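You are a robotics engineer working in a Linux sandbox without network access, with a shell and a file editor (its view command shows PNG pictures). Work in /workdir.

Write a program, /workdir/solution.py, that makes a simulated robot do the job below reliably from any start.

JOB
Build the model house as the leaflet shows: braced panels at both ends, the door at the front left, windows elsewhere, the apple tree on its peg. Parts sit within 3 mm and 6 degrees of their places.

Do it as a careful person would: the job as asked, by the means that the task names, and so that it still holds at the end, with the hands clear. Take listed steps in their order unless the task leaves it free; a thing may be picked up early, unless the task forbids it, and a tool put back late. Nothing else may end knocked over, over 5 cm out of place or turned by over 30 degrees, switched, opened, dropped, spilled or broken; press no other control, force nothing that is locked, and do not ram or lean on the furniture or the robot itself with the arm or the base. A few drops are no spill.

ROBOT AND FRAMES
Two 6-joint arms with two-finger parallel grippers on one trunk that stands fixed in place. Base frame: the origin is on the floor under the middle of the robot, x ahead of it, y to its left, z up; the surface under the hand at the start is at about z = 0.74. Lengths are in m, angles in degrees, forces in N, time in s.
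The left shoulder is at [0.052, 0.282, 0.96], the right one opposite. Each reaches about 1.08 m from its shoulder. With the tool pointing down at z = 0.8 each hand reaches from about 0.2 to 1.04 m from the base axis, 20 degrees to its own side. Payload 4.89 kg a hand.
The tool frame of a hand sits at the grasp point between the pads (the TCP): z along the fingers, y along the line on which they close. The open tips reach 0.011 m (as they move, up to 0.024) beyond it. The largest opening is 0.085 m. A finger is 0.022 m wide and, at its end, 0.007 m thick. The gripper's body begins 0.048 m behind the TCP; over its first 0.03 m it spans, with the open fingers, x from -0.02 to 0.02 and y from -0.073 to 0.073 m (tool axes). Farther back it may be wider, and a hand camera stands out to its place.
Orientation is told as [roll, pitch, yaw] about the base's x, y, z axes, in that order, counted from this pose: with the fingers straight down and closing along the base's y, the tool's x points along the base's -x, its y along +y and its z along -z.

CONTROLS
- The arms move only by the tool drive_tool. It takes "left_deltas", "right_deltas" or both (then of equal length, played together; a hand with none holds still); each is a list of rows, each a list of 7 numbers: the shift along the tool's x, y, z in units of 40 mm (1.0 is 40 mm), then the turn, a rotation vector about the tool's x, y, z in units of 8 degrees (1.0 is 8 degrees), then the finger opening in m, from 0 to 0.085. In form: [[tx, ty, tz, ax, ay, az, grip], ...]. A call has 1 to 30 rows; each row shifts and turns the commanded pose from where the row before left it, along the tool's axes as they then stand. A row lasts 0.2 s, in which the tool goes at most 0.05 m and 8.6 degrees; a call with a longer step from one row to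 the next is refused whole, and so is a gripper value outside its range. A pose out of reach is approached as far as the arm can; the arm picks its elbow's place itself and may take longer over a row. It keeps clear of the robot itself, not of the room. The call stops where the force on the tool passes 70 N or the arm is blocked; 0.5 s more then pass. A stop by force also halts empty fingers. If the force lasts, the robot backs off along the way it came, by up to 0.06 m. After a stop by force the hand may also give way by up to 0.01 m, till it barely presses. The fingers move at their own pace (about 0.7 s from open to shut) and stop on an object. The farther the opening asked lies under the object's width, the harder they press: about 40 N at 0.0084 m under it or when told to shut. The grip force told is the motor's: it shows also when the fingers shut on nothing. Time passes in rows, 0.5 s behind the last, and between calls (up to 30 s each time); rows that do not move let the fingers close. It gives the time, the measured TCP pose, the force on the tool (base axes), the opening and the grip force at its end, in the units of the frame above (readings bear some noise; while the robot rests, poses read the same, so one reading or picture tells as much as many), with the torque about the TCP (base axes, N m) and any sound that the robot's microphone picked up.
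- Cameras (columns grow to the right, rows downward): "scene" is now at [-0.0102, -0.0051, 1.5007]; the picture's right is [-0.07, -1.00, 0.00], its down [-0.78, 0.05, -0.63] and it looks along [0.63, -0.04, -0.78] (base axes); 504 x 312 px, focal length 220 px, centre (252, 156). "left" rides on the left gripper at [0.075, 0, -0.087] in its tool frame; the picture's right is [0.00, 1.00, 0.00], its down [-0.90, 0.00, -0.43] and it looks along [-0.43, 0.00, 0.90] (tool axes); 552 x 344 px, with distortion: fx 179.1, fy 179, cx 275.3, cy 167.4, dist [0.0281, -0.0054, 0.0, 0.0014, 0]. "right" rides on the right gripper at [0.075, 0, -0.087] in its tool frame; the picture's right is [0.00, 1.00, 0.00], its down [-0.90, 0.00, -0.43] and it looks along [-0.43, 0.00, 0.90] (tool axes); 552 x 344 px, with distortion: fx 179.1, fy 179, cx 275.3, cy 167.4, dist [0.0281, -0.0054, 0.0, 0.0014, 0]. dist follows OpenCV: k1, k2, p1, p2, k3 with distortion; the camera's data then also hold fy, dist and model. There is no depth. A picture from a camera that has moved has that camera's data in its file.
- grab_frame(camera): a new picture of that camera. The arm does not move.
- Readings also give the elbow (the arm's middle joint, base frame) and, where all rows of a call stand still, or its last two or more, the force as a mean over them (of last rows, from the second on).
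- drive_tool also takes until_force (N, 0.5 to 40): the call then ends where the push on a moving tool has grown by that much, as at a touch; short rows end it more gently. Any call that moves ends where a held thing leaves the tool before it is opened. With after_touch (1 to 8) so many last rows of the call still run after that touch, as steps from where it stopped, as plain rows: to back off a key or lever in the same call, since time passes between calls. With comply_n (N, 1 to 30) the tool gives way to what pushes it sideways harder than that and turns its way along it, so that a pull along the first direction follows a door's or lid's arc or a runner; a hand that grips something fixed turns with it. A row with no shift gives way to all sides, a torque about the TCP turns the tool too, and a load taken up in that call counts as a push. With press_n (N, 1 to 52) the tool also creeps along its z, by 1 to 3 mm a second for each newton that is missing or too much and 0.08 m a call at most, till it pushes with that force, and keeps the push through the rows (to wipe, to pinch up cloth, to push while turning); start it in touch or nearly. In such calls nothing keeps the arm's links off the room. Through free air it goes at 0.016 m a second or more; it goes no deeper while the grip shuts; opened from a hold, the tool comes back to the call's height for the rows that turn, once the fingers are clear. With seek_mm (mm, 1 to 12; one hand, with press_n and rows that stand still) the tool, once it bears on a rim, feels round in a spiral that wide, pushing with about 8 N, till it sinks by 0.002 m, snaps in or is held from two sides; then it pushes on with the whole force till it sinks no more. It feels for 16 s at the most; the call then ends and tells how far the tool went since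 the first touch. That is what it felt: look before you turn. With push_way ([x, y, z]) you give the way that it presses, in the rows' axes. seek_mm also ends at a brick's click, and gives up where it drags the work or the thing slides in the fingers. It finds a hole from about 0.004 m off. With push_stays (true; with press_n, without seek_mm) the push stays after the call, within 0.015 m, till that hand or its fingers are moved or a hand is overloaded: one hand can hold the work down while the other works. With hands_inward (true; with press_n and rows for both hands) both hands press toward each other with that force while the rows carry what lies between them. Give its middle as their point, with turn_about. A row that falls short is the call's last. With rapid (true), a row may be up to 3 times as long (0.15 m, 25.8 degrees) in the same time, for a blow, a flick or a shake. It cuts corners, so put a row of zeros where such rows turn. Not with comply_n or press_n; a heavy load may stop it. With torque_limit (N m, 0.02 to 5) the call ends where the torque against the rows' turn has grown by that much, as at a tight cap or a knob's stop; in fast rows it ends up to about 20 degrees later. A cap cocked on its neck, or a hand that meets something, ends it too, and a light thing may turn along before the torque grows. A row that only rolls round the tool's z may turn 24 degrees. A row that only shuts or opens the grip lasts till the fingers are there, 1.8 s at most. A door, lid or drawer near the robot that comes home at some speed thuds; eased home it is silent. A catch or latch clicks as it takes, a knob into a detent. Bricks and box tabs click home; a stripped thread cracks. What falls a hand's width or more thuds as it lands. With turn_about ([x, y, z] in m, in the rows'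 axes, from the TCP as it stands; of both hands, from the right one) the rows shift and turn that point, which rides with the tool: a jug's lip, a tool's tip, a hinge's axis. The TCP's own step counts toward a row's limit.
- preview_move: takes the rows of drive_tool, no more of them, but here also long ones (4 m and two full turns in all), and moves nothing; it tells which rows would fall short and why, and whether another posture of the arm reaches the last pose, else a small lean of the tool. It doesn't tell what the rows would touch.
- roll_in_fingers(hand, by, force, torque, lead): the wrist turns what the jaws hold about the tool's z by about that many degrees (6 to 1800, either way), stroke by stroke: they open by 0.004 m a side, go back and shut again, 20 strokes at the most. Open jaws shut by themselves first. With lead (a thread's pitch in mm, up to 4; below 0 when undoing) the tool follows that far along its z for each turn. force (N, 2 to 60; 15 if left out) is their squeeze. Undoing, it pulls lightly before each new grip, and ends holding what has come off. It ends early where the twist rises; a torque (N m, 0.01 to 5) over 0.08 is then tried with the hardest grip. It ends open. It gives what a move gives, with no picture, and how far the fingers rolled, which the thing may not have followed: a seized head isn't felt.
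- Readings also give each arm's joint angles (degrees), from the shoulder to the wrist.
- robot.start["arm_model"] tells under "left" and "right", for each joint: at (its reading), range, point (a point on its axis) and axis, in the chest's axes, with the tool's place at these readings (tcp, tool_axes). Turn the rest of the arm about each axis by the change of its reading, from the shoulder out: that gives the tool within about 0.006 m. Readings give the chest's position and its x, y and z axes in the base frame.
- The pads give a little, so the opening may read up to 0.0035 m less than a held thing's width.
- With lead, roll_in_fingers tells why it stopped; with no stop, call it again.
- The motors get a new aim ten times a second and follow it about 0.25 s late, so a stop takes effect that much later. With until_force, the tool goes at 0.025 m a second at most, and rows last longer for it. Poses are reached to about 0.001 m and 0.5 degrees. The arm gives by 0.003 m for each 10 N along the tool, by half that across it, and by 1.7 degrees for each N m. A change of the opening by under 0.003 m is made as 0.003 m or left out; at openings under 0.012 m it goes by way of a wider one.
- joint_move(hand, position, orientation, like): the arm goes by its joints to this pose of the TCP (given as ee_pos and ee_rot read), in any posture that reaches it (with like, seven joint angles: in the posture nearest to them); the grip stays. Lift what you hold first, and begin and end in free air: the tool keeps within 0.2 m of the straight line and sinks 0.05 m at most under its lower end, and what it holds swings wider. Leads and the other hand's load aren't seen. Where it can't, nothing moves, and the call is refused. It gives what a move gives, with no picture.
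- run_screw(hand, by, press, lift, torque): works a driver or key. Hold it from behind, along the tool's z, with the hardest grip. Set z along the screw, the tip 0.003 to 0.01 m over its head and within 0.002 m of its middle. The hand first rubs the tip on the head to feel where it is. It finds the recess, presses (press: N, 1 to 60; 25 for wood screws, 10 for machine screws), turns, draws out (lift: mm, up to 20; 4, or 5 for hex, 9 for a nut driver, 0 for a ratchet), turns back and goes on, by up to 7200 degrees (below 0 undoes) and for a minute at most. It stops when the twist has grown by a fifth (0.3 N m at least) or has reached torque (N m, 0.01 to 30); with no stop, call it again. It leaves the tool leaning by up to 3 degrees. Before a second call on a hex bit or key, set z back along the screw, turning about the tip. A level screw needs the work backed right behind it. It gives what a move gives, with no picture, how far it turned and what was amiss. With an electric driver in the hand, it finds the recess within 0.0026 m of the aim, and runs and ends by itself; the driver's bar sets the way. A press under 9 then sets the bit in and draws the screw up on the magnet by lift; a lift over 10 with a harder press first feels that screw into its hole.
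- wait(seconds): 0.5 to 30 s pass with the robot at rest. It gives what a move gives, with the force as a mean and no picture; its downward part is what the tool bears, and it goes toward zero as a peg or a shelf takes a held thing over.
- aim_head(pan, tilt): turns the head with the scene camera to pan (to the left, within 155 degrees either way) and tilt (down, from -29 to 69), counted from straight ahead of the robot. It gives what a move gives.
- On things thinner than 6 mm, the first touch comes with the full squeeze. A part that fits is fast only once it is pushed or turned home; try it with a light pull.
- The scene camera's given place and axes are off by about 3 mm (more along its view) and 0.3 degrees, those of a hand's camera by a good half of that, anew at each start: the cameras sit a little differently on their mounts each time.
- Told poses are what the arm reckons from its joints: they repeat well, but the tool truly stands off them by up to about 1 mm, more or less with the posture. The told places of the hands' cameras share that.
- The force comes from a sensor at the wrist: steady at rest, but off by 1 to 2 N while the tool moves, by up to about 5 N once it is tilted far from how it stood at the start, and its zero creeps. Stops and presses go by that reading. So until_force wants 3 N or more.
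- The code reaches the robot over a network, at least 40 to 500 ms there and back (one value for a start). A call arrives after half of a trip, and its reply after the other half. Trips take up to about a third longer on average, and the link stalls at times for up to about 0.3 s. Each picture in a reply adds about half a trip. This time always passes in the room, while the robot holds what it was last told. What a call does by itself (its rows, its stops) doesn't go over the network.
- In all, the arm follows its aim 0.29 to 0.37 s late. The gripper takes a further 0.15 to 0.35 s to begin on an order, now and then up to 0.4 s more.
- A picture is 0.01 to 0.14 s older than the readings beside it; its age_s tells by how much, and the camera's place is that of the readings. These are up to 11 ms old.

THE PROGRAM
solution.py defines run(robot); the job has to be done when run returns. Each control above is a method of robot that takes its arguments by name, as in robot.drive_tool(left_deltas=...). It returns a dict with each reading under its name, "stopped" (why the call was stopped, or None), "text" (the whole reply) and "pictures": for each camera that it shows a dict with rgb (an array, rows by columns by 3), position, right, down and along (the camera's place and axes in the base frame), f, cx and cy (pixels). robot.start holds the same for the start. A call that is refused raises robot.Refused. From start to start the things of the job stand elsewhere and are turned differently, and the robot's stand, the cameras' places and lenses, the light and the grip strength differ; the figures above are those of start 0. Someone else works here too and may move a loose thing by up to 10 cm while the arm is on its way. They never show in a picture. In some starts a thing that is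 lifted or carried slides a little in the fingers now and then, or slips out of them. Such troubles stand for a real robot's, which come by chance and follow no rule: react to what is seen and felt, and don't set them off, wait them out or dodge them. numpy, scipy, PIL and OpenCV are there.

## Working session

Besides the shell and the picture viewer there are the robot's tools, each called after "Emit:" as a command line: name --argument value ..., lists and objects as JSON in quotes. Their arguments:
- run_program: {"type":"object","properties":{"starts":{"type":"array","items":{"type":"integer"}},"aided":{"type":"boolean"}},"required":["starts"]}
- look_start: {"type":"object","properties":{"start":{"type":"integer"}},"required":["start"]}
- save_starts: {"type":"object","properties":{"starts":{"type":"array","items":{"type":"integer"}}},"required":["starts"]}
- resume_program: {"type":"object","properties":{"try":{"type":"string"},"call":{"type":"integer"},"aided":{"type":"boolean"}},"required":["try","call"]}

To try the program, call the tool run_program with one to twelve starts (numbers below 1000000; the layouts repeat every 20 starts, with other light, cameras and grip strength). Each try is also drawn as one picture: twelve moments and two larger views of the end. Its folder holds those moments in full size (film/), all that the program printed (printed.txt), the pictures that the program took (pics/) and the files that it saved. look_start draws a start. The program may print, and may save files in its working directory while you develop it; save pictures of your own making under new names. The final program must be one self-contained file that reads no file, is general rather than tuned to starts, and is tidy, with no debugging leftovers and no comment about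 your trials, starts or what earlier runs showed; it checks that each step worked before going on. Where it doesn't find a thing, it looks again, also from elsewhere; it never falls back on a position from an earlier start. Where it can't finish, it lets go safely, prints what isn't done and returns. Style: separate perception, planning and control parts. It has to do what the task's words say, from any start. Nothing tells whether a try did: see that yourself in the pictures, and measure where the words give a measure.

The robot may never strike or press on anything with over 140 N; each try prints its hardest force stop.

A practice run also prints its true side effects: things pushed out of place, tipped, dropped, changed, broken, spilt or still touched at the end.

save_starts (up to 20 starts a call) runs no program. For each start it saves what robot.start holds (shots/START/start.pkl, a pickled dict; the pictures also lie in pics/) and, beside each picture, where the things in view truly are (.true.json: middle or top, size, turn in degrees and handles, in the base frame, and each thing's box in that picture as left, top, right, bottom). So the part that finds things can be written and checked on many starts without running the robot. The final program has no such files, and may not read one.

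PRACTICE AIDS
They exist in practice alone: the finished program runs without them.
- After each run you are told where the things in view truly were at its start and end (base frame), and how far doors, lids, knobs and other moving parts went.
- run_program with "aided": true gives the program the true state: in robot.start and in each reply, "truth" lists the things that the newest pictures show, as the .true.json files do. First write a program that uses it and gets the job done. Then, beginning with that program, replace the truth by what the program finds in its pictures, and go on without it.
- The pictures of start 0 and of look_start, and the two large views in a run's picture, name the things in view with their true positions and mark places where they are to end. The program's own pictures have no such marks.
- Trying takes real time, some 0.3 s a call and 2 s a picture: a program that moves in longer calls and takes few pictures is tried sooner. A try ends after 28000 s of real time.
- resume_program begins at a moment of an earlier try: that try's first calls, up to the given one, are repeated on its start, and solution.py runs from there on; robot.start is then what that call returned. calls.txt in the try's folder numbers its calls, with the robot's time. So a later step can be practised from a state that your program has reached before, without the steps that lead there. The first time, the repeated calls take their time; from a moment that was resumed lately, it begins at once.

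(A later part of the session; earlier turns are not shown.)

```bash
cd /workdir; cat src/a_geometry.py src/b_kit.py
```

```text
"""Builds the model house of the leaflet with a two-armed robot.

The file has five parts: geometry, the kit (shapes and places of the parts),
perception, planning, and control with the job itself.
Lengths are in metres and angles in degrees; shapes are drawn in millimetres.
"""
import collections
import contextlib
import copy
import functools
import itertools

import cv2
import numpy as np
from scipy.optimize import linear_sum_assignment
from scipy.spatial import ConvexHull
from scipy.spatial.distance import cdist
from scipy.spatial.transform import Rotation

# =============================================================================
# Geometry
# =============================================================================

MM = 0.001
UP = np.array([0.0, 0.0, 1.0])


def unit(v):
    return v / np.maximum(np.linalg.norm(v, axis=-1, keepdims=True), 1e-12)


def wrap(angle, period=360.0):
    return (angle + period / 2) % period - period / 2


def frame(rotation=np.eye(3), position=(0, 0, 0)):
    pose = np.eye(4)
    pose[:3, :3] = rotation
    pose[:3, 3] = position
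    return pose


def turn(axis, angle):
    """Rotation matrix of so many degrees about a unit axis."""
    return cv2.Rodrigues(np.radians(angle) * np.asarray(axis, float))[0]


def turns(vectors):
    """Rotation matrices of many rotation vectors."""
    return Rotation.from_rotvec(vectors, degrees=True).as_matrix()


def frames(rotations, positions):
    poses = np.tile(np.eye(4), (len(rotations), 1, 1))
    poses[:, :3, :3], poses[:, :3, 3] = rotations, positions
    return poses


def upright(x=0.0, y=0.0, z=0.0, yaw=0.0):
    return frame(turn(UP, yaw), (x, y, z))


def inverse(pose):
    return frame(pose[:3, :3].T, -pose[:3, :3].T @ pose[:3, 3])


def carry(pose, points):
    """Points moved by a pose, or by each of many poses."""
    points = np.asarray(points)
    shift = pose[..., :3, 3] if points.ndim == 1 else pose[..., None, :3, 3]
    return points @ np.swapaxes(pose[..., :3, :3], -1, -2) + shift


def shifted(pose, offset):
    return frame(pose[:3, :3], pose[:3, 3] + offset)


def raised(pose, height):
    return shifted(pose, UP * height)


def nudged(pose, step, pivot):
    """The pose shifted by step[:3] and turned by the rotation vector step[3:] about a point."""
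    rotation = turn(step[3:], 1.0)
    return frame(rotation @ pose[:3, :3], pivot + rotation @ (pose[:3, 3] - pivot) + step[:3])


def turn_vector(rotation):
    return np.degrees(Rotation.from_matrix(rotation).as_rotvec())


def turn_between(a, b):
    """Angle from one pose's orientation to another's."""
    cosine = (np.sum(a[:3, :3] * b[:3, :3]) - 1) / 2
    return np.degrees(np.arccos(np.clip(cosine, -1, 1)))


def swing(a, b):
    """The shortest rotation that brings direction a onto direction b."""
    axis = np.cross(a, b)
    if np.linalg.norm(axis) < 1e-9:
        axis = np.cross(a, np.eye(3)[np.argmin(np.abs(a))])
    return turn(unit(axis), np.degrees(np.arccos(np.clip(a @ b, -1, 1))))


def blend(a, b, share):
    rotation = turn(turn_vector(b[:3, :3] @ a[:3, :3].T), share)
    return frame(rotation @ a[:3, :3], a[:3, 3] + share * (b[:3, 3] - a[:3, 3]))


def yaw_of(pose):
    return np.degrees(np.arctan2(pose[1, 0] - pose[0, 1], pose[0, 0] + pose[1, 1]))


def tilt_of(pose):
    return np.degrees(np.arccos(np.clip(pose[2, 2], -1, 1)))


class Solid:
    """A convex body of one material: the hull of some points, given in millimetres."""

    def __init__(self, points, material):
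        points = np.asarray(points, float) * MM
        hull = ConvexHull(points)
        planes = []
        for plane in hull.equations:
            if not any(np.abs(plane - other).max() < 1e-6 for other in planes):
                planes.append(plane)
        planes = np.array(planes)
        self.points = points[hull.vertices]
        self.normals, self.offsets = planes[:, :3], -planes[:, 3]
        self.material = material
        self.touch = np.abs(self.points @ self.normals.T - self.offsets) < 1e-7

    def gap(self, points):
        """Distance of points from the body, never overrated; negative inside."""
        return (points @ self.normals.T - self.offsets).max(-1)

    def hit(self, origin, rays, shrink=0.0):
        """Where rays from one origin enter the body, in ray lengths; inf where they miss."""
        room = (self.offsets - shrink - self.normals @ origin).astype(rays.dtype)
        slope = np.tensordot(self.normals.astype(rays.dtype), rays, (1, -1))
        room = room.reshape((-1,) + (1,) * (slope.ndim - 1))
        with np.errstate(divide="ignore", invalid="ignore"):
            way = room / slope
        enter = np.where(slope < 0, way, -np.inf).max(0)
        leave = np.where(slope >= 0, way, np.inf).min(0)
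        return np.where((enter < leave) & (enter > 0), enter, np.inf)

    def centroid(self):
        inner = self.points.mean(0)
        corners = self.points[ConvexHull(self.points).simplices] - inner
        return inner + np.average(corners.sum(1) / 4, axis=0, weights=np.abs(np.linalg.det(corners)))

    def edges(self):
        """Both ends and both face normals of each edge."""
        shared = self.touch.T.astype(int) @ self.touch
        for i, j in zip(*np.nonzero(np.triu(shared, 1) >= 2)):
            ends = self.points[self.touch[:, i] & self.touch[:, j]]
            yield ends[0], ends[-1], self.normals[i], self.normals[j]

    def skin(self, spacing):
        """Points spread over the faces, with their normals and the area each stands for."""
        points, normals, areas = [], [], []
        for normal, on_face in zip(self.normals, self.touch.T):
            corners = self.points[on_face]
            u = unit(min(corners[1:] - corners[0], key=np.linalg.norm))
            axes = np.array([u, np.cross(normal, u)])
            flat = (corners - corners[0]) @ axes.T
            low, high = flat.min(0), flat.max(0)
            counts = np.maximum(1, np.round((high - low) / spacing)).astype(int)
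            lines = [a + (np.arange(n) + 0.5) / n * (b - a) for a, b, n in zip(low, high, counts)]
            grid = corners[0] + np.array(list(itertools.product(*lines))) @ axes
            grid = grid[self.gap(grid) < 1e-7]
            grid = grid if len(grid) else corners.mean(0, keepdims=True)
            points.append(grid)
            normals.append(np.tile(normal, (len(grid), 1)))
            areas.append(np.full(len(grid), ConvexHull(flat).volume / len(grid)))
        return np.vstack(points), np.vstack(normals), np.concatenate(areas)


def box(x, y, z, material):
    """A box; each extent is a (low, high) pair, or a size that is centred on zero."""
    spans = [s if np.ndim(s) else (-s / 2, s / 2) for s in (x, y, z)]
    return Solid(list(itertools.product(*spans)), material)


def around(middle, size):
    return middle - size / 2, middle + size / 2


def prism(x, outline, material):
    """An outline in y and z, drawn out along x."""
    return Solid([(u, v, w) for u in x for v, w in outline], material)


def lathe(profile, material, at=(0, 0), sides=14):
    """A turned body around a vertical axis, from (radius, height) pairs."""
    angles = np.arange(sides) * 2 * np.pi / sides
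    return Solid([(at[0] + r * np.cos(a), at[1] + r * np.sin(a), z)
                  for r, z in profile for a in angles], material)


def ball(middle, radius, material, rings=6, sides=12):
    angles = (np.arange(rings) + 0.5) * np.pi / rings
    profile = [(radius * np.sin(a), middle[2] + radius * np.cos(a)) for a in angles]
    return lathe(profile, material, middle[:2], sides)


def slotted(size, z, columns, rows, slot, material):
    """The boxes that make up a plate with a grid of rectangular holes."""
    def between(length, middles, width):
        cuts = [-length / 2] + [end for m in middles for end in around(m, width)] + [length / 2]
        return list(zip(cuts[::2], cuts[1::2]))

    boxes = [box(size[0], y, z, material) for y in between(size[1], rows, slot[1])]
    return boxes + [box(x, around(y, slot[1]), z, material)
                    for y in rows for x in between(size[0], columns, slot[0])]


class Shape:
    """A rigid thing made of convex solids; paints are regions that recolour its surface."""

    def __init__(self, solids, paints=(), spacing=0.004):
        self.solids, self.paints, self.spacing = list(solids), list(paints), spacing
        self.corners = np.vstack([s.points for s in self.solids])
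        self.low, self.high = self.corners.min(0), self.corners.max(0)
        self.middle = (self.low + self.high) / 2
        self.radius = np.linalg.norm(self.corners - self.middle, axis=1).max()

    def gap(self, points):
        return np.min([s.gap(points) for s in self.solids], axis=0)

    def painted(self, points, materials):
        for paint in self.paints:
            materials = np.where(paint.gap(points) < 0, paint.material, materials)
        return materials

    def hit(self, origin, rays, shrink=0.0):
        """Way to the first hit of each ray, and the material there."""
        ways = np.array([s.hit(origin, rays, shrink) for s in self.solids])
        way = ways.min(0)
        materials = np.array([s.material for s in self.solids])[ways.argmin(0)]
        points = origin + rays * np.where(np.isfinite(way), way, 0)[..., None]
        return way, self.painted(points, materials)

    def outline(self):
        """Points on the outer edges: places, directions and the normals of both faces."""
        rows = []
        for solid in self.solids:
            for a, b, one, two in solid.edges():
                length = np.linalg.norm(b - a)
                count = max(1, round(length / (0.5 * self.spacing)), min(4, int(length / MM)))
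                shares = (np.arange(count) + 0.5) / count
                rows += [(a + s * (b - a), (b - a) / length, one, two) for s in shares]
        points, along, one, two = np.array(rows).transpose(1, 0, 2)
        cosine = np.sum(one * two, 1, keepdims=True)
        probes = (one + two, unit(two - cosine * one) - 0.2 * one, unit(one - cosine * two) - 0.2 * two)
        free = np.all([self.gap(points + 0.2 * MM * p) > 0 for p in probes], axis=0)
        return points[free], along[free], one[free], two[free]

    def skin(self):
        """Points on the open faces, in shuffled order: places, normals, areas and materials."""
        skins = [s.skin(self.spacing) for s in self.solids]
        points, normals, areas = (np.concatenate(column) for column in zip(*skins))
        materials = np.concatenate([np.full(len(k[0]), s.material) for s, k in zip(self.solids, skins)])
        free = np.all([self.gap(points + d * MM * normals) > 0 for d in (0.2, 3, 8, 17, 26)], axis=0)
        order = np.random.default_rng(0).permutation(np.flatnonzero(free))
        return points[order], normals[order], areas[order], self.painted(points, materials)[order]

    def cloud(self):
        """Points on all corners, edges and faces, for collision tests."""
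        points = np.vstack([self.corners, self.outline[0], self.skin[0]])
        return points[np.unique(np.rint(points / (0.75 * self.spacing)), axis=0, return_index=True)[1]]

    def balance(self):
        """The centre of mass."""
        volumes = [ConvexHull(s.points).volume for s in self.solids]
        return np.average([s.centroid() for s in self.solids], axis=0, weights=volumes)

    def rests(self):
        """The poses in which it can lie on the plane z = 0, the upright one first."""
        hull = Solid(self.corners / MM, None)
        poses = [np.eye(4)]
        for normal, offset in zip(hull.normals, hull.offsets):
            below = self.balance + normal * (offset - normal @ self.balance)
            if normal[2] > -0.999 and hull.gap(below) < 1e-6:
                poses.append(frame(swing(normal, -UP), UP * offset))
        return np.array(poses)


class Relief:
    """A map of the highest surface above each point of the table, to the millimetre."""

    ORIGIN, SIZE = np.array([0.0, -1.0]), np.array([1400, 2000])

    def __init__(self, things, level):
        self.heights = np.full(self.SIZE, level, np.float32)
        for thing in things:
            for solid in thing.shape.solids:
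                self.add(solid, thing.pose)

    def add(self, solid, pose):
        cells = (carry(pose, solid.points)[:, :2] - self.ORIGIN) / MM
        low = np.clip(cells.min(0), 0, self.SIZE).astype(int)
        high = np.clip(cells.max(0) + 2, 0, self.SIZE).astype(int)
        x, y = (np.float32(o + MM * np.arange(a, b)) for o, a, b in zip(self.ORIGIN, low, high))
        top, bottom = np.inf, -np.inf
        for normal, offset in zip(solid.normals @ pose[:3, :3].T, solid.offsets):
            nx, ny, nz, room = np.float32([*normal, offset + normal @ pose[:3, 3]])
            level = (room - nx * x[:, None] - ny * y) / (nz if abs(nz) > 1e-4 else np.copysign(1e-4, nz))
            top, bottom = (top, np.maximum(bottom, level)) if np.signbit(nz) else (np.minimum(top, level), bottom)
        window = self.heights[low[0]:high[0], low[1]:high[1]]
        np.maximum(window, np.where(top >= bottom, top, 0), out=window)

    def widened(self, margin):
        """The same map with everything on it broader by a margin."""
        size = 2 * round(margin / MM) + 1
        wider = copy.copy(self)
        wider.heights = cv2.dilate(self.heights, np.ones((size, size), np.uint8))
        return wider

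    def level(self, points):
        cells = np.clip(np.rint((points[..., :2] - self.ORIGIN) / MM).astype(int), 0, self.SIZE - 1)
        return self.heights[cells[..., 0], cells[..., 1]]

    def clearance(self, points):
        """How far a set of points, or each of many sets, could sink before it touches."""
        return (points[..., 2] - self.level(points)).min(-1)


# =============================================================================
# The kit and the robot's hand
# =============================================================================

TABLE_Z = 0.74
(TABLE, TIMBER, PLASTER, WOOD, THATCH, GREEN, STONE, SLATE, BRICK, BLUE, PURPLE,
 BLACK, PAPER, UNKNOWN) = range(14)

COLUMNS, ROWS = (-76, 0, 76), (-38, 38)
RACK_COLUMNS, RACK_ROWS, RACK_FLOOR = (-45, 45), (-50, 0, 50), 6
TREE_PEG = (128, -52)


def base_shape():
    peg = lathe([(3.4, 17), (3.4, 27.5), (1.9, 30)], WOOD, TREE_PEG)
    plinth = slotted((192, 116), (17, 30), COLUMNS, ROWS, (23, 23), STONE)
    return Shape([box((-115, 150), 160, (0, 17), SLATE), peg] + plinth)


def rack_shape():
    top = slotted((180, 131.6), (RACK_FLOOR, 15.5), RACK_COLUMNS, RACK_ROWS, (64.6, 15), WOOD)
    return Shape([box(180, 131.6, (0, RACK_FLOOR), WOOD)] + top)


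def leaflet_shape():
    board = prism((-210, 210), [(-95, 0), (-91, 0), (59, 261), (56, 263)], PAPER)
    prop = prism((-125, 125), [(83, 0), (86, 0), (-3, 150), (-6, 150)], PAPER)
    return Shape([board, prop, box(420, 190, (0, 3), PAPER)], spacing=0.015)


def post_shape():
    sides = (-10.9, -3.25), (3.25, 10.9)
    ribs = [box(x, y, (12, 78), TIMBER) for x in sides for y in sides]
    pin = lathe([(3.6, 78), (3.6, 82), (2, 85)], WOOD)
    return Shape([box(21.8, 21.8, (0, 12), TIMBER), box(12, 12, (12, 78), TIMBER), pin] + ribs)


def panel_shape(pattern):
    tongues = [box(x, 4.4, (0, 65.3), WOOD) for x in ((-30.4, -26.2), (26.2, 30.4))]
    beams = [box(52, 14, z, TIMBER) for z in ((0.2, 4.5), (61, 65.1))]
    return Shape([box(52.4, 10.6, (0, 65.3), PLASTER)] + tongues, beams + pattern)


def braced_shape():
    corners = [(-24.5, 4), (-19.5, 4), (24.5, 62), (19.5, 62)]
    return panel_shape([Solid([(s * x, y, z) for x, z in corners for y in (-7, 7)], TIMBER) for s in (-1, 1)])


def window_shape():
    studs = [box(around(x, 4), 14, (4, 21), TIMBER) for x in (-12, 12)]
    return panel_shape(studs + [box(52, 14, (21, 25), TIMBER), box(48, 14, (25, 53), GREEN),
                                box(22, 14, (25, 53), SLATE)])


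def door_shape():
    return panel_shape([box(39, 14, (0.2, 55.5), TIMBER), box(30, 14, (0.2, 51), BLUE)])


def loft_shape():
    rims = []
    for side in (-76, 76):
        rims += [box(around(side + x, 4.6), 110, (7.5, 12.6), TIMBER) for x in (-10, 10)]
        rims += [box(around(side, 15.4), around(y, 5), (7.5, 12.6), TIMBER) for y in (-52.5, 52.5)]
    return Shape([box(180, 110, (0, 7.5), TIMBER), box(59.4, 15.8, (7.5, 24.8), WOOD)] + rims)


def gable_shape():
    studs = [box(16, around(y, 3.6), (0.2, 57 - abs(y)), TIMBER) for y in (-32, -16, 0, 16, 32)]
    outline = [(-49, 0), (49, 0), (49, 11.6), (0, 60.6), (-49, 11.6)]
    return Shape([prism((-6.3, 6.3), outline, PLASTER)], studs + [box(16, 92, (10, 13.6), TIMBER)])


def roof_shape():
    slopes = [prism((-102.5, 102.5), [(s * 74.3, 0), (s * 67.5, 0), (0, 67.5), (0, 74.3)], THATCH) for s in (-1, 1)]
    pegs = [box(around(x, 6.6), 6.6, (84.5, 94), WOOD) for x in (-78, 78)]
    pegs += [lathe([(2.9, 84.5), (2.9, 91.5)], WOOD, (x, 0)) for x in (-32.2, 32.2)]
    return Shape(slopes + [box(205, 17.8, (65, 84.5), THATCH)] + pegs)


def ridge_shape():
    flowers = [ball((x, 0, 20.6), 4.4, PURPLE) for x in (-47, -18, -6, 6, 18, 47)]
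    return Shape([box(109.6, 16.2, (0, 12), GREEN)] + flowers, spacing=0.003)


def chimney_shape():
    pot = lathe([(5, 34.3), (5, 41.3)], BRICK)
    return Shape([box(22, 22, (0, 31), BRICK), box(24.5, 24.5, (31, 34.3), STONE), pot], spacing=0.003)


def tree_shape():
    stem = [lathe([(14.2, 0), (14.2, 3)], TIMBER, sides=18), lathe([(7.9, 3), (7.9, 35)], TIMBER)]
    return Shape(stem + [ball((0, 0, 51.7), 21.1, GREEN, rings=11, sides=20)])


class Kind:
    """A sort of thing. It looks the same in so many turns about its upright axis (folds).

    Each jaw is a way to pinch it: the closing direction, the width, and points to aim at.
    """

    def __init__(self, name, shape, folds, jaws=()):
        self.name, self.shape, self.folds = name, shape, folds
        self.jaws = [(unit(np.array(way, float)), width * MM, np.array(aims, float) * MM)
                     for way, width, aims in jaws]


X, Y, Z = np.eye(3)
POST_AIMS = [(0, 0, z) for z in (52, 64, 38, 22)]
PANEL_JAWS = [(Y, 12, [(0, 0, 47), (0, 0, 18), (-14, 0, 32), (14, 0, 32)]),
              (X, 61, [(0, 0, z) for z in (48, 32, 16)]),
              (Z, 65.6, [(x, 0, 32.7) for x in (-12, 0, 12)])]

BASE = Kind("base", base_shape(), 1)
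RACK = Kind("rack", rack_shape(), 2)
LEAFLET = Kind("leaflet", leaflet_shape(), 1)
POST = Kind("post", post_shape(), 4, [(X, 22, POST_AIMS), (Y, 22, POST_AIMS)])
BRACED = Kind("braced panel", braced_shape(), 2, PANEL_JAWS)
WINDOW = Kind("window panel", window_shape(), 2, PANEL_JAWS)
DOOR = Kind("door panel", door_shape(), 2, PANEL_JAWS)
LOFT = Kind("loft floor", loft_shape(), 2, [
    (Y, 16, [(0, 0, 20)]), (X, 59.6, [(0, 0, 20)]),
    (Z, 7.7, [(x, y, 3.8) for x in (-45, 0, 45) for y in (-42, 42)])])
GABLE = Kind("gable", gable_shape(), 2, [
    (X, 14, [(0, 0, 36), (0, -18, 24), (0, 18, 24), (0, 0, 14)]), (Z, 60.6, [(0, 0, 30.3)]),
    (Y + Z, 77.5, [(0, -21.6, 27.4)]), (Z - Y, 77.5, [(0, 21.6, 27.4)])])
ROOF = Kind("roof", roof_shape(), 2, [(Y, 18, [(x, 0, 78) for x in (0, -15, 15)])] + [
    (s * Y + Z, 5, [(0, s * 58, 12.9), (-88, s * 45, 25.9), (88, s * 45, 25.9)]) for s in (-1, 1)])
RIDGE = Kind("ridge strip", ridge_shape(), 2, [
    (Y, 16, [(x, 0, 8.6) for x in (0, -32, 32, -44, 44)]), (Z, 25, [(x, 0, 12.5) for x in (0, -12, 12)])])
CHIMNEY = Kind("chimney", chimney_shape(), 4, [(X, 24.5, [(0, 0, 27)]), (Y, 24.5, [(0, 0, 27)]),
                                               (Z, 41.3, [(0, 0, 20.6)])])
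TREE = Kind("apple tree", tree_shape(), 12, [(turn(Z, a) @ X, 41.4, [(0, 0, 51.7)]) for a in range(0, 180, 30)])
PANELS = (BRACED, WINDOW, DOOR)


class Seat:
    """A part's place in the base's frame, the seats that hold it, and how deep it slides into them."""

    def __init__(self, kind, x, y, z, entry, on=(), yaw=0):
        self.kind, self.entry, self.on = kind, entry * MM, list(on)
        self.pose = upright(x * MM, y * MM, z * MM, yaw)


def leaflet_steps():
    """All seats in the leaflet's order. The front is the side of the tree's peg, toward -y."""
    left, middle, right = COLUMNS
    front, back = ROWS
    posts = {(x, y): Seat(POST, x, y, 18, 12) for y in (back, front) for x in COLUMNS}
    walls = [Seat(BRACED, x, 0, 30, 66, [posts[x, front], posts[x, back]], yaw=90) for x in (left, right)]
    for kind, x, y in ((WINDOW, left, back), (WINDOW, right, back), (WINDOW, right, front), (DOOR, left, front)):
        walls.append(Seat(kind, x / 2, y, 30, 66, [posts[x, y], posts[middle, y]]))
    loft = Seat(LOFT, 0, 0, 96, 7, posts.values())
    gables = [Seat(GABLE, x, 0, 104, 5, [loft]) for x in (left, right)]
    roof = Seat(ROOF, 0, 0, 103, 22, gables)
    top = [Seat(RIDGE, 0, 0, 187.5, 7, [roof])] + [Seat(CHIMNEY, x, 0, 187.5, 9.5, [roof]) for x in (-78, 78)]
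    return [*posts.values(), *walls, loft, *gables, roof, *top, Seat(TREE, *TREE_PEG, 18, 12)]


SEATS = leaflet_steps()
SLOTS = [upright(x * MM, y * MM, RACK_FLOOR * MM) for x in RACK_COLUMNS for y in RACK_ROWS]


def finger_tip(opening):
    """How far the pads reach beyond the tool's point, in millimetres."""
    return min(24.0, 11.0 + np.sqrt(57.15 ** 2 - (opening / MM / 2 - 5.2) ** 2) - 43.3)


@functools.cache
def hand_shape(opening):
    """The gripper up to the wrist, in the tool's frame."""
    half, tip = opening / MM / 2, finger_tip(opening)
    knuckle = 62 + 11 * opening / 0.085
    solids = [box(40, 75, (-80, -48), BLACK), lathe([(40, -78), (40, -200)], BLACK)]
    for s in (-1, 1):
        pad = [(half, tip), (half + 7, tip), (half + 8, tip - 38), (half, tip - 38)]
        link = [(half + 7, tip - 18), (half + 29, tip - 46), (half + 7, tip - 48)]
        inner = [(half + 2, tip - 38), (half + 16, tip - 46), (22, -85), (8, -78)]
        outer = [(half + 29, tip - 40), (half + 18, tip - 46), (knuckle, -78), (30, -100)]
        solids += [prism((-w, w), [(s * y, z) for y, z in outline], BLACK)
                   for w, outline in ((11, pad), (9, link), (20, inner), (12, outer))]
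    return Shape(solids, spacing=0.006)


CAMERA_AT = np.array([0.075, 0.0, -0.087])
CAMERA_HOUSING = Shape([box((35, 97), 36, (-122, -74), BLACK)], spacing=0.006)
```

```bash
cd /workdir; cat src/b2_colours.py src/c_perception.py
```

```text
# Tones of each material: share, mean and spread of brightness and two hues (see colour_features).
COLOURS = {
    TABLE: [(0.09, (-0.22, -0.02, 0.01), (0.13, 0.02, 0.02)),
            (0.50, (0.00, 0.00, 0.00), (0.09, 0.02, 0.02)),
            (0.41, (0.05, 0.00, 0.00), (0.09, 0.02, 0.02))],
    TIMBER: [(0.36, (-1.71, 0.67, -1.03), (0.26, 0.05, 0.21)),
             (0.33, (-1.16, 0.59, -0.75), (0.22, 0.03, 0.12)),
             (0.32, (-0.92, 0.52, -0.52), (0.21, 0.04, 0.09))],
    PLASTER: [(0.08, (-0.46, 0.30, -0.40), (0.30, 0.03, 0.06)),
              (0.32, (-0.18, 0.23, -0.30), (0.20, 0.03, 0.03)),
              (0.59, (0.26, 0.23, -0.27), (0.14, 0.03, 0.03))],
    WOOD: [(0.43, (-0.51, 0.39, -0.59), (0.17, 0.03, 0.08)),
           (0.57, (-0.14, 0.36, -0.47), (0.20, 0.03, 0.04))],
    THATCH: [(0.34, (-0.62, 0.35, -0.86), (0.14, 0.03, 0.11)),
             (0.66, (-0.30, 0.33, -0.66), (0.14, 0.03, 0.06))],
    GREEN: [(0.22, (-1.30, -0.58, -0.97), (0.23, 0.19, 0.21)),
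            (0.54, (-0.84, -0.30, -0.90), (0.18, 0.11, 0.32)),
            (0.24, (-0.50, -0.26, -0.97), (0.14, 0.03, 0.08))],
    STONE: [(0.14, (-0.70, 0.22, -0.19), (0.36, 0.03, 0.04)),
            (0.86, (0.06, 0.21, -0.16), (0.14, 0.03, 0.03))],
    SLATE: [(0.20, (-1.68, -0.22, 0.03), (0.28, 0.12, 0.05)),
            (0.80, (-0.87, 0.04, -0.05), (0.21, 0.04, 0.03))],
    BRICK: [(0.59, (-1.12, 0.84, -0.72), (0.19, 0.04, 0.14)),
            (0.41, (-0.84, 0.69, -0.44), (0.27, 0.09, 0.11))],
    BLUE: [(0.32, (-0.89, -0.13, 0.25), (0.31, 0.16, 0.09)),
           (0.68, (-1.00, -0.83, 0.41), (0.16, 0.20, 0.03))],
    PURPLE: [(1.00, (-0.58, 0.51, 0.71), (0.23, 0.13, 0.16))],
    BLACK: [(0.46, (-2.30, 0.02, -0.07), (0.37, 0.17, 0.14)),
            (0.54, (-1.71, 0.12, -0.08), (0.29, 0.06, 0.06))],
    PAPER: [(0.12, (-0.66, 0.29, -0.43), (0.23, 0.09, 0.21)),
            (0.25, (-0.25, 0.19, -0.18), (0.17, 0.03, 0.04)),
            (0.63, (0.28, 0.18, -0.15), (0.14, 0.03, 0.03))],
}


# =============================================================================
# Perception
# =============================================================================

GAMMA = 1.9
DOUBT = 2.5
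COLOUR_GRID = ((-3.0, 0.1, 40), (-1.1, 0.03, 100), (-2.1, 0.03, 110))


class Thing:
    """A shape at a pose in the base frame."""

    def __init__(self, shape, pose, kind=None):
        self.shape, self.pose, self.kind = shape, pose, kind

    def middle(self):
        return carry(self.pose, self.shape.middle)


class View:
    """One picture with its camera, and what the known things should look like in it."""

    _rays = {}

    def __init__(self, picture, mount, own):
        self.rgb = np.asarray(picture["rgb"], np.float32)
        self.light = (self.rgb / 255) ** np.float32(GAMMA)
        self.size = np.array(self.rgb.shape[1::-1])
        self.focal = np.array([picture["f"], picture.get("fy", picture["f"])], float)
        self.centre = np.array([picture["cx"], picture["cy"]], float)
        self.lens = np.array(picture.get("dist", np.zeros(5)), float)
        axes = np.array([picture[key] for key in ("right", "down", "along")], float).T
        self.told = frame(Rotation.from_matrix(axes).as_matrix(), picture["position"])
        self.pose = self.told @ mount
        self.own = own
        self.likeness = colour_likeness(self.rgb)
        self.best = self.likeness.max(-1)
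        self.lenient = (self.likeness + cv2.dilate(self.likeness, np.ones((3, 3), np.uint8))) / 2
        self.depth = self.label = self._bar = None

    def pixels(self, points):
        """Pixels of points that are given in the camera's frame."""
        depth = np.maximum(points[..., 2], 0.002)
        x, y = np.clip(points[..., 0] / depth, -2, 2), np.clip(points[..., 1] / depth, -2, 2)
        k1, k2, p1, p2, k3 = self.lens
        r = x * x + y * y
        gain = 1 + r * (k1 + r * (k2 + r * k3))
        bent = (x * gain + 2 * p1 * x * y + p2 * (r + 2 * x * x), y * gain + 2 * p2 * x * y + p1 * (r + 2 * y * y))
        return np.stack(bent, -1) * self.focal + self.centre

    def project(self, points):
        return self.pixels(carry(inverse(self.pose), points))

    def rays(self):
        """The ray of every pixel in the camera's frame, of unit depth."""
        key = (*self.size, *self.focal, *self.centre, *self.lens)
        if key not in View._rays:
            grid = np.dstack(np.meshgrid(*map(np.arange, self.size))).astype(float)
            rays = np.dstack([(grid - self.centre) / self.focal, np.ones(grid.shape[:2])])
            for _ in range(8):
                rays[..., :2] += (grid - self.pixels(rays)) / self.focal
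            View._rays[key] = rays.astype(np.float32)
        return View._rays[key]

    def inside(self, pixels, margin=0):
        return np.all((pixels >= margin) & (pixels <= self.size - 1 - margin), axis=-1)

    def cells(self, pixels):
        """Row and column of the nearest pixels, for indexing."""
        index = np.clip(np.rint(pixels).astype(int), 0, self.size - 1)
        return index[..., 1], index[..., 0]

    def sample(self, pixels):
        return cv2.remap(self.light, pixels.astype(np.float32), None, cv2.INTER_CUBIC,
                         borderMode=cv2.BORDER_REPLICATE)

    def expect(self, things):
        """Draws the depth and material that the given things and the robot itself should show."""
        self.depth = np.full(self.rgb.shape[:2], 3, np.float32)
        self.label = np.full(self.rgb.shape[:2], UNKNOWN, np.uint8)
        for thing in list(things) + self.own:
            self.draw(thing)
        return self

    def draw(self, thing):
        self._bar = None
        placed = inverse(self.pose) @ thing.pose
        origin, back = inverse(placed)[:3, 3], placed[:3, :3].astype(np.float32)
        for solid in thing.shape.solids:
            corners = carry(placed, solid.points)
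            if corners[:, 2].max() < 0.01:
                continue
            pixels = self.pixels(corners)
            margin = 3 + 0.05 * np.ptp(pixels, axis=0).max()
            low = np.maximum(pixels.min(0) - margin, 0).astype(int)
            high = np.minimum(pixels.max(0) + margin + 1, self.size).astype(int)
            if np.any(high <= low):
                continue
            window = np.s_[low[1]:high[1], low[0]:high[0]]
            local = self.rays()[window] @ back
            way = solid.hit(origin, local)
            nearer = way < self.depth[window]
            self.depth[window][nearer] = way[nearer]
            self.label[window][nearer] = thing.shape.painted(
                origin + local[nearer] * way[nearer, None], solid.material)

    def bar(self):
        """The likeness that a material must beat at each pixel to count as something new there."""
        if self._bar is None:
            self._bar = self.best - DOUBT
            for shift in ((0, 0), (2, 0), (-2, 0), (0, 2), (0, -2)):
                label = np.roll(self.label, shift, (0, 1))
                known = np.take_along_axis(self.likeness, label[..., None], 2)[..., 0]
                self._bar = np.maximum(self._bar, np.where(label >= PAPER, self.best, known))
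        return self._bar


def colour_features(rgb):
    """Brightness and two hues of each pixel, relative to the table top in the same picture."""
    logs = np.log(cv2.GaussianBlur(rgb, (0, 0), 0.6) + 8)
    red, green, blue = np.moveaxis(logs, -1, 0)
    features = np.dstack([(red + green + blue) / 3, red - green, blue - green])
    table = ((blue - red > 0.12) & (blue - red < 0.8) & (blue - green < 0.3) & (green > 4.3))[::3, ::3]
    if table.sum() < 200:
        return features - np.float32([5.05, -0.17, 0.11])
    return features - np.median(features[::3, ::3][table], axis=0)


@functools.cache
def colour_table():
    """Log-likelihood of every material on a grid of colour features."""
    axes = [np.float32(low + step * np.arange(count)) for low, step, count in COLOUR_GRID]
    table = np.full([len(a) for a in axes] + [UNKNOWN + 1], -6, np.float32)
    for material, tones in COLOURS.items():
        density = np.exp(-6)
        for share, mean, spread in tones:
            far = sum(((a - m) / s) ** 2 for a, m, s in zip(np.ix_(*axes), mean, spread))
            density = density + 0.07 * share / np.prod(spread) * (1 + far / 6) ** -4.5
        table[..., material] = np.log(density)
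    return table


def colour_likeness(rgb):
    """Log-likelihood of every pixel's colour under every material."""
    low, step, count = np.float32(COLOUR_GRID).T
    cells = np.clip((colour_features(rgb) - low) / step + 0.5, 0, count - 1).astype(int)
    return colour_table()[cells[..., 0], cells[..., 1], cells[..., 2]]


def trace_edges(view, shape, placed, reach):
    """Finds the shape's visible edges in the picture, near where the pose (camera frame) puts them.

    Gives the edge points, their normals and found places in the picture, and their weights;
    a weight of zero marks an edge that should show but doesn't.
    """
    points, along, one, two = shape.outline
    eye = inverse(placed)[:3, 3]
    sight = unit(eye - points)
    facing_one, facing_two = np.sum(one * sight, 1), np.sum(two * sight, 1)
    front, back = np.maximum(facing_one, facing_two), np.minimum(facing_one, facing_two)
    sharp = np.sum(one * two, 1) < 0.5
    rise = (inverse(placed) @ inverse(view.pose))[:3, 2]
    shade = (one - two) @ rise
    rim = (front > 0) & (back <= 0)
    crease = sharp & (back > 0.2) & (np.abs(shade) > 0.6)
    in_camera = carry(placed, points)
    pixels = view.pixels(in_camera)
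    keep = (rim | crease) & view.inside(pixels, reach + 4) & (in_camera[:, 2] > 0.02)
    keep &= np.abs(np.sum(along * sight, 1)) < 0.95
    keep[keep] = shape.hit(eye, points[keep] - eye, 0.1 * MM)[0] > 0.995
    points, along, one, two, sight, pixels, rim, shade, depth = (
        a[keep] for a in (points, along, one, two, sight, pixels, rim, shade, in_camera[:, 2]))
    if not len(points):
        return points, pixels, pixels, np.zeros(0)

    across = unit(np.cross(along, sight))
    outward = np.where(rim, np.sum(across * (one + two), 1), -np.sum(across * (one - two), 1) * shade)
    across *= np.sign(outward)[:, None] * (depth / view.focal[0])[:, None]
    tangent = unit(view.pixels(carry(placed, points + MM * along)) - pixels)
    normal = tangent[:, ::-1] * (1, -1)
    normal *= np.sign(np.sum(normal * (view.pixels(carry(placed, points + across)) - pixels), 1))[:, None]

    materials, clear = [], np.ones(len(points), bool)
    for side in (-1.2, 1.2):
        way, own = shape.hit(eye, points + side * across - eye)
        cell = view.cells(pixels + side * normal)
        materials.append(np.where(way * depth < view.depth[cell] + MM, own, view.label[cell]))
        clear &= view.depth[view.cells(pixels + 2 * side * normal)] > depth - 0.006
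    inner, outer = materials
    alike = inner == outer
    clear &= (view.depth[view.cells(pixels)] > depth - 0.002) & ~(alike & rim)
    points, pixels, normal, tangent, inner, outer, alike = (
        a[clear] for a in (points, pixels, normal, tangent, inner, outer, alike))
    if not len(points):
        return points, pixels, pixels, np.zeros(0)

    steps = np.arange(-reach - 2, reach + 2.1, 0.5)
    line = pixels[:, None] + steps[:, None] * normal[:, None]
    colours = sum(view.sample(line + s * tangent[:, None]) for s in (-0.6, 0.6)) / 2
    slope = colours[:, 2:] - colours[:, :-2]
    strength = np.linalg.norm(slope, axis=2)[:, 2:-2]
    contrast = 116 * strength / (np.abs(colours.mean(2))[:, 3:-3] + 0.01) ** (1 - 1 / GAMMA)
    rows, columns = view.cells(line)
    likeness = view.likeness
    lead = likeness[rows, columns, inner[:, None]] - likeness[rows, columns, outer[:, None]]
    fits = np.clip((lead[:, :-6] - lead[:, 6:]) / 3, 0, 1)
    fits = np.where(alike[:, None], np.where(slope.sum(2)[:, 2:-2] < 0, 1, 0.6), fits)
    peak = (strength[:, 1:-1] >= strength[:, :-2]) & (strength[:, 1:-1] > strength[:, 2:])
    offsets = steps[4:-4]
    merit = peak * fits[:, 1:-1] * np.minimum(contrast[:, 1:-1], 40) * np.exp(-0.5 * (offsets / reach) ** 2)
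    best, index = merit.argmax(1), np.arange(len(points))
    before, top, after = (strength[index, best + k] for k in range(3))
    found = offsets[best] + 0.25 * (before - after) / np.minimum(before - 2 * top + after, -1e-6)
    weight = np.clip((merit[index, best] - 3) / 20, 0, 1) * np.where(alike, 0.4, 1)
    return points, normal, pixels + found[:, None] * normal, weight


def match_edges(shape, views, place, spread, reaches):
    """Finds the values with which place(values), the shape's pose in each camera, fits the edges.

    spread is how far each value is expected to lie from zero.
    """
    spread = np.asarray(spread, float)
    scaled = np.zeros(len(spread))
    for reach in reaches:
        traces = [trace_edges(v, shape, p, reach) for v, p in zip(views, place(scaled * spread))]
        weight = np.concatenate([t[3] for t in traces])

        def misses(values):
            return np.concatenate([np.sum(normal * (view.pixels(carry(placed, points)) - found), 1)
                                   for view, placed, (points, normal, found, _)
                                   in zip(views, place(values * spread), traces)])

        miss = misses(scaled)
        slopes = np.array([(misses(scaled + 0.01 * e) - miss) / 0.01 for e in np.eye(len(spread))]).T
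        step = np.zeros(len(spread))
        for scale in (0.6, 0.4, 0.3, 0.25, 0.25):
            trust = weight / (1 + ((miss + slopes @ step) / (scale * reach)) ** 2) ** 2 / 0.5 ** 2
            normal_matrix = slopes.T @ (trust[:, None] * slopes) + np.eye(len(spread))
            step = -np.linalg.solve(normal_matrix, slopes.T @ (trust * miss) + scaled)
        scaled += step
    return scaled * spread


def refine(shape, pose, views, spread, axes=np.eye(3), pivot=None, reaches=(3, 2, 1.5)):
    """The pose that fits the pictures' edges; spread bounds shift and turn along the given axes."""
    pivot = carry(pose, shape.middle) if pivot is None else pivot
    cameras = [inverse(view.pose) for view in views]
    free = np.flatnonzero(spread)

    def moved(values):
        step = np.zeros(6)
        step[free] = values
        return nudged(pose, np.concatenate([axes @ step[:3], axes @ step[3:]]), pivot)

    def place(values):
        placed = moved(values)
        return [camera @ placed for camera in cameras]

    return moved(match_edges(shape, views, place, np.asarray(spread)[free], reaches))


def edge_share(shape, pose, views):
    """The share of the shape's visible edges that the pictures show right where the pose puts them.

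    Edges of all directions have the same say, however short they are.
    """
    shown, expected = np.eye(2), 2 * np.eye(2)
    for view in views:
        placed = inverse(view.pose) @ pose
        points, normal, found, weight = trace_edges(view, shape, placed, 1.5)
        hits = (weight > 0) & (np.abs(np.sum(normal * (view.pixels(carry(placed, points)) - found), 1)) < 0.8)
        shown, expected = shown + normal[hits].T @ normal[hits], expected + normal.T @ normal
    return np.trace(np.linalg.solve(expected, shown)) / 2
```

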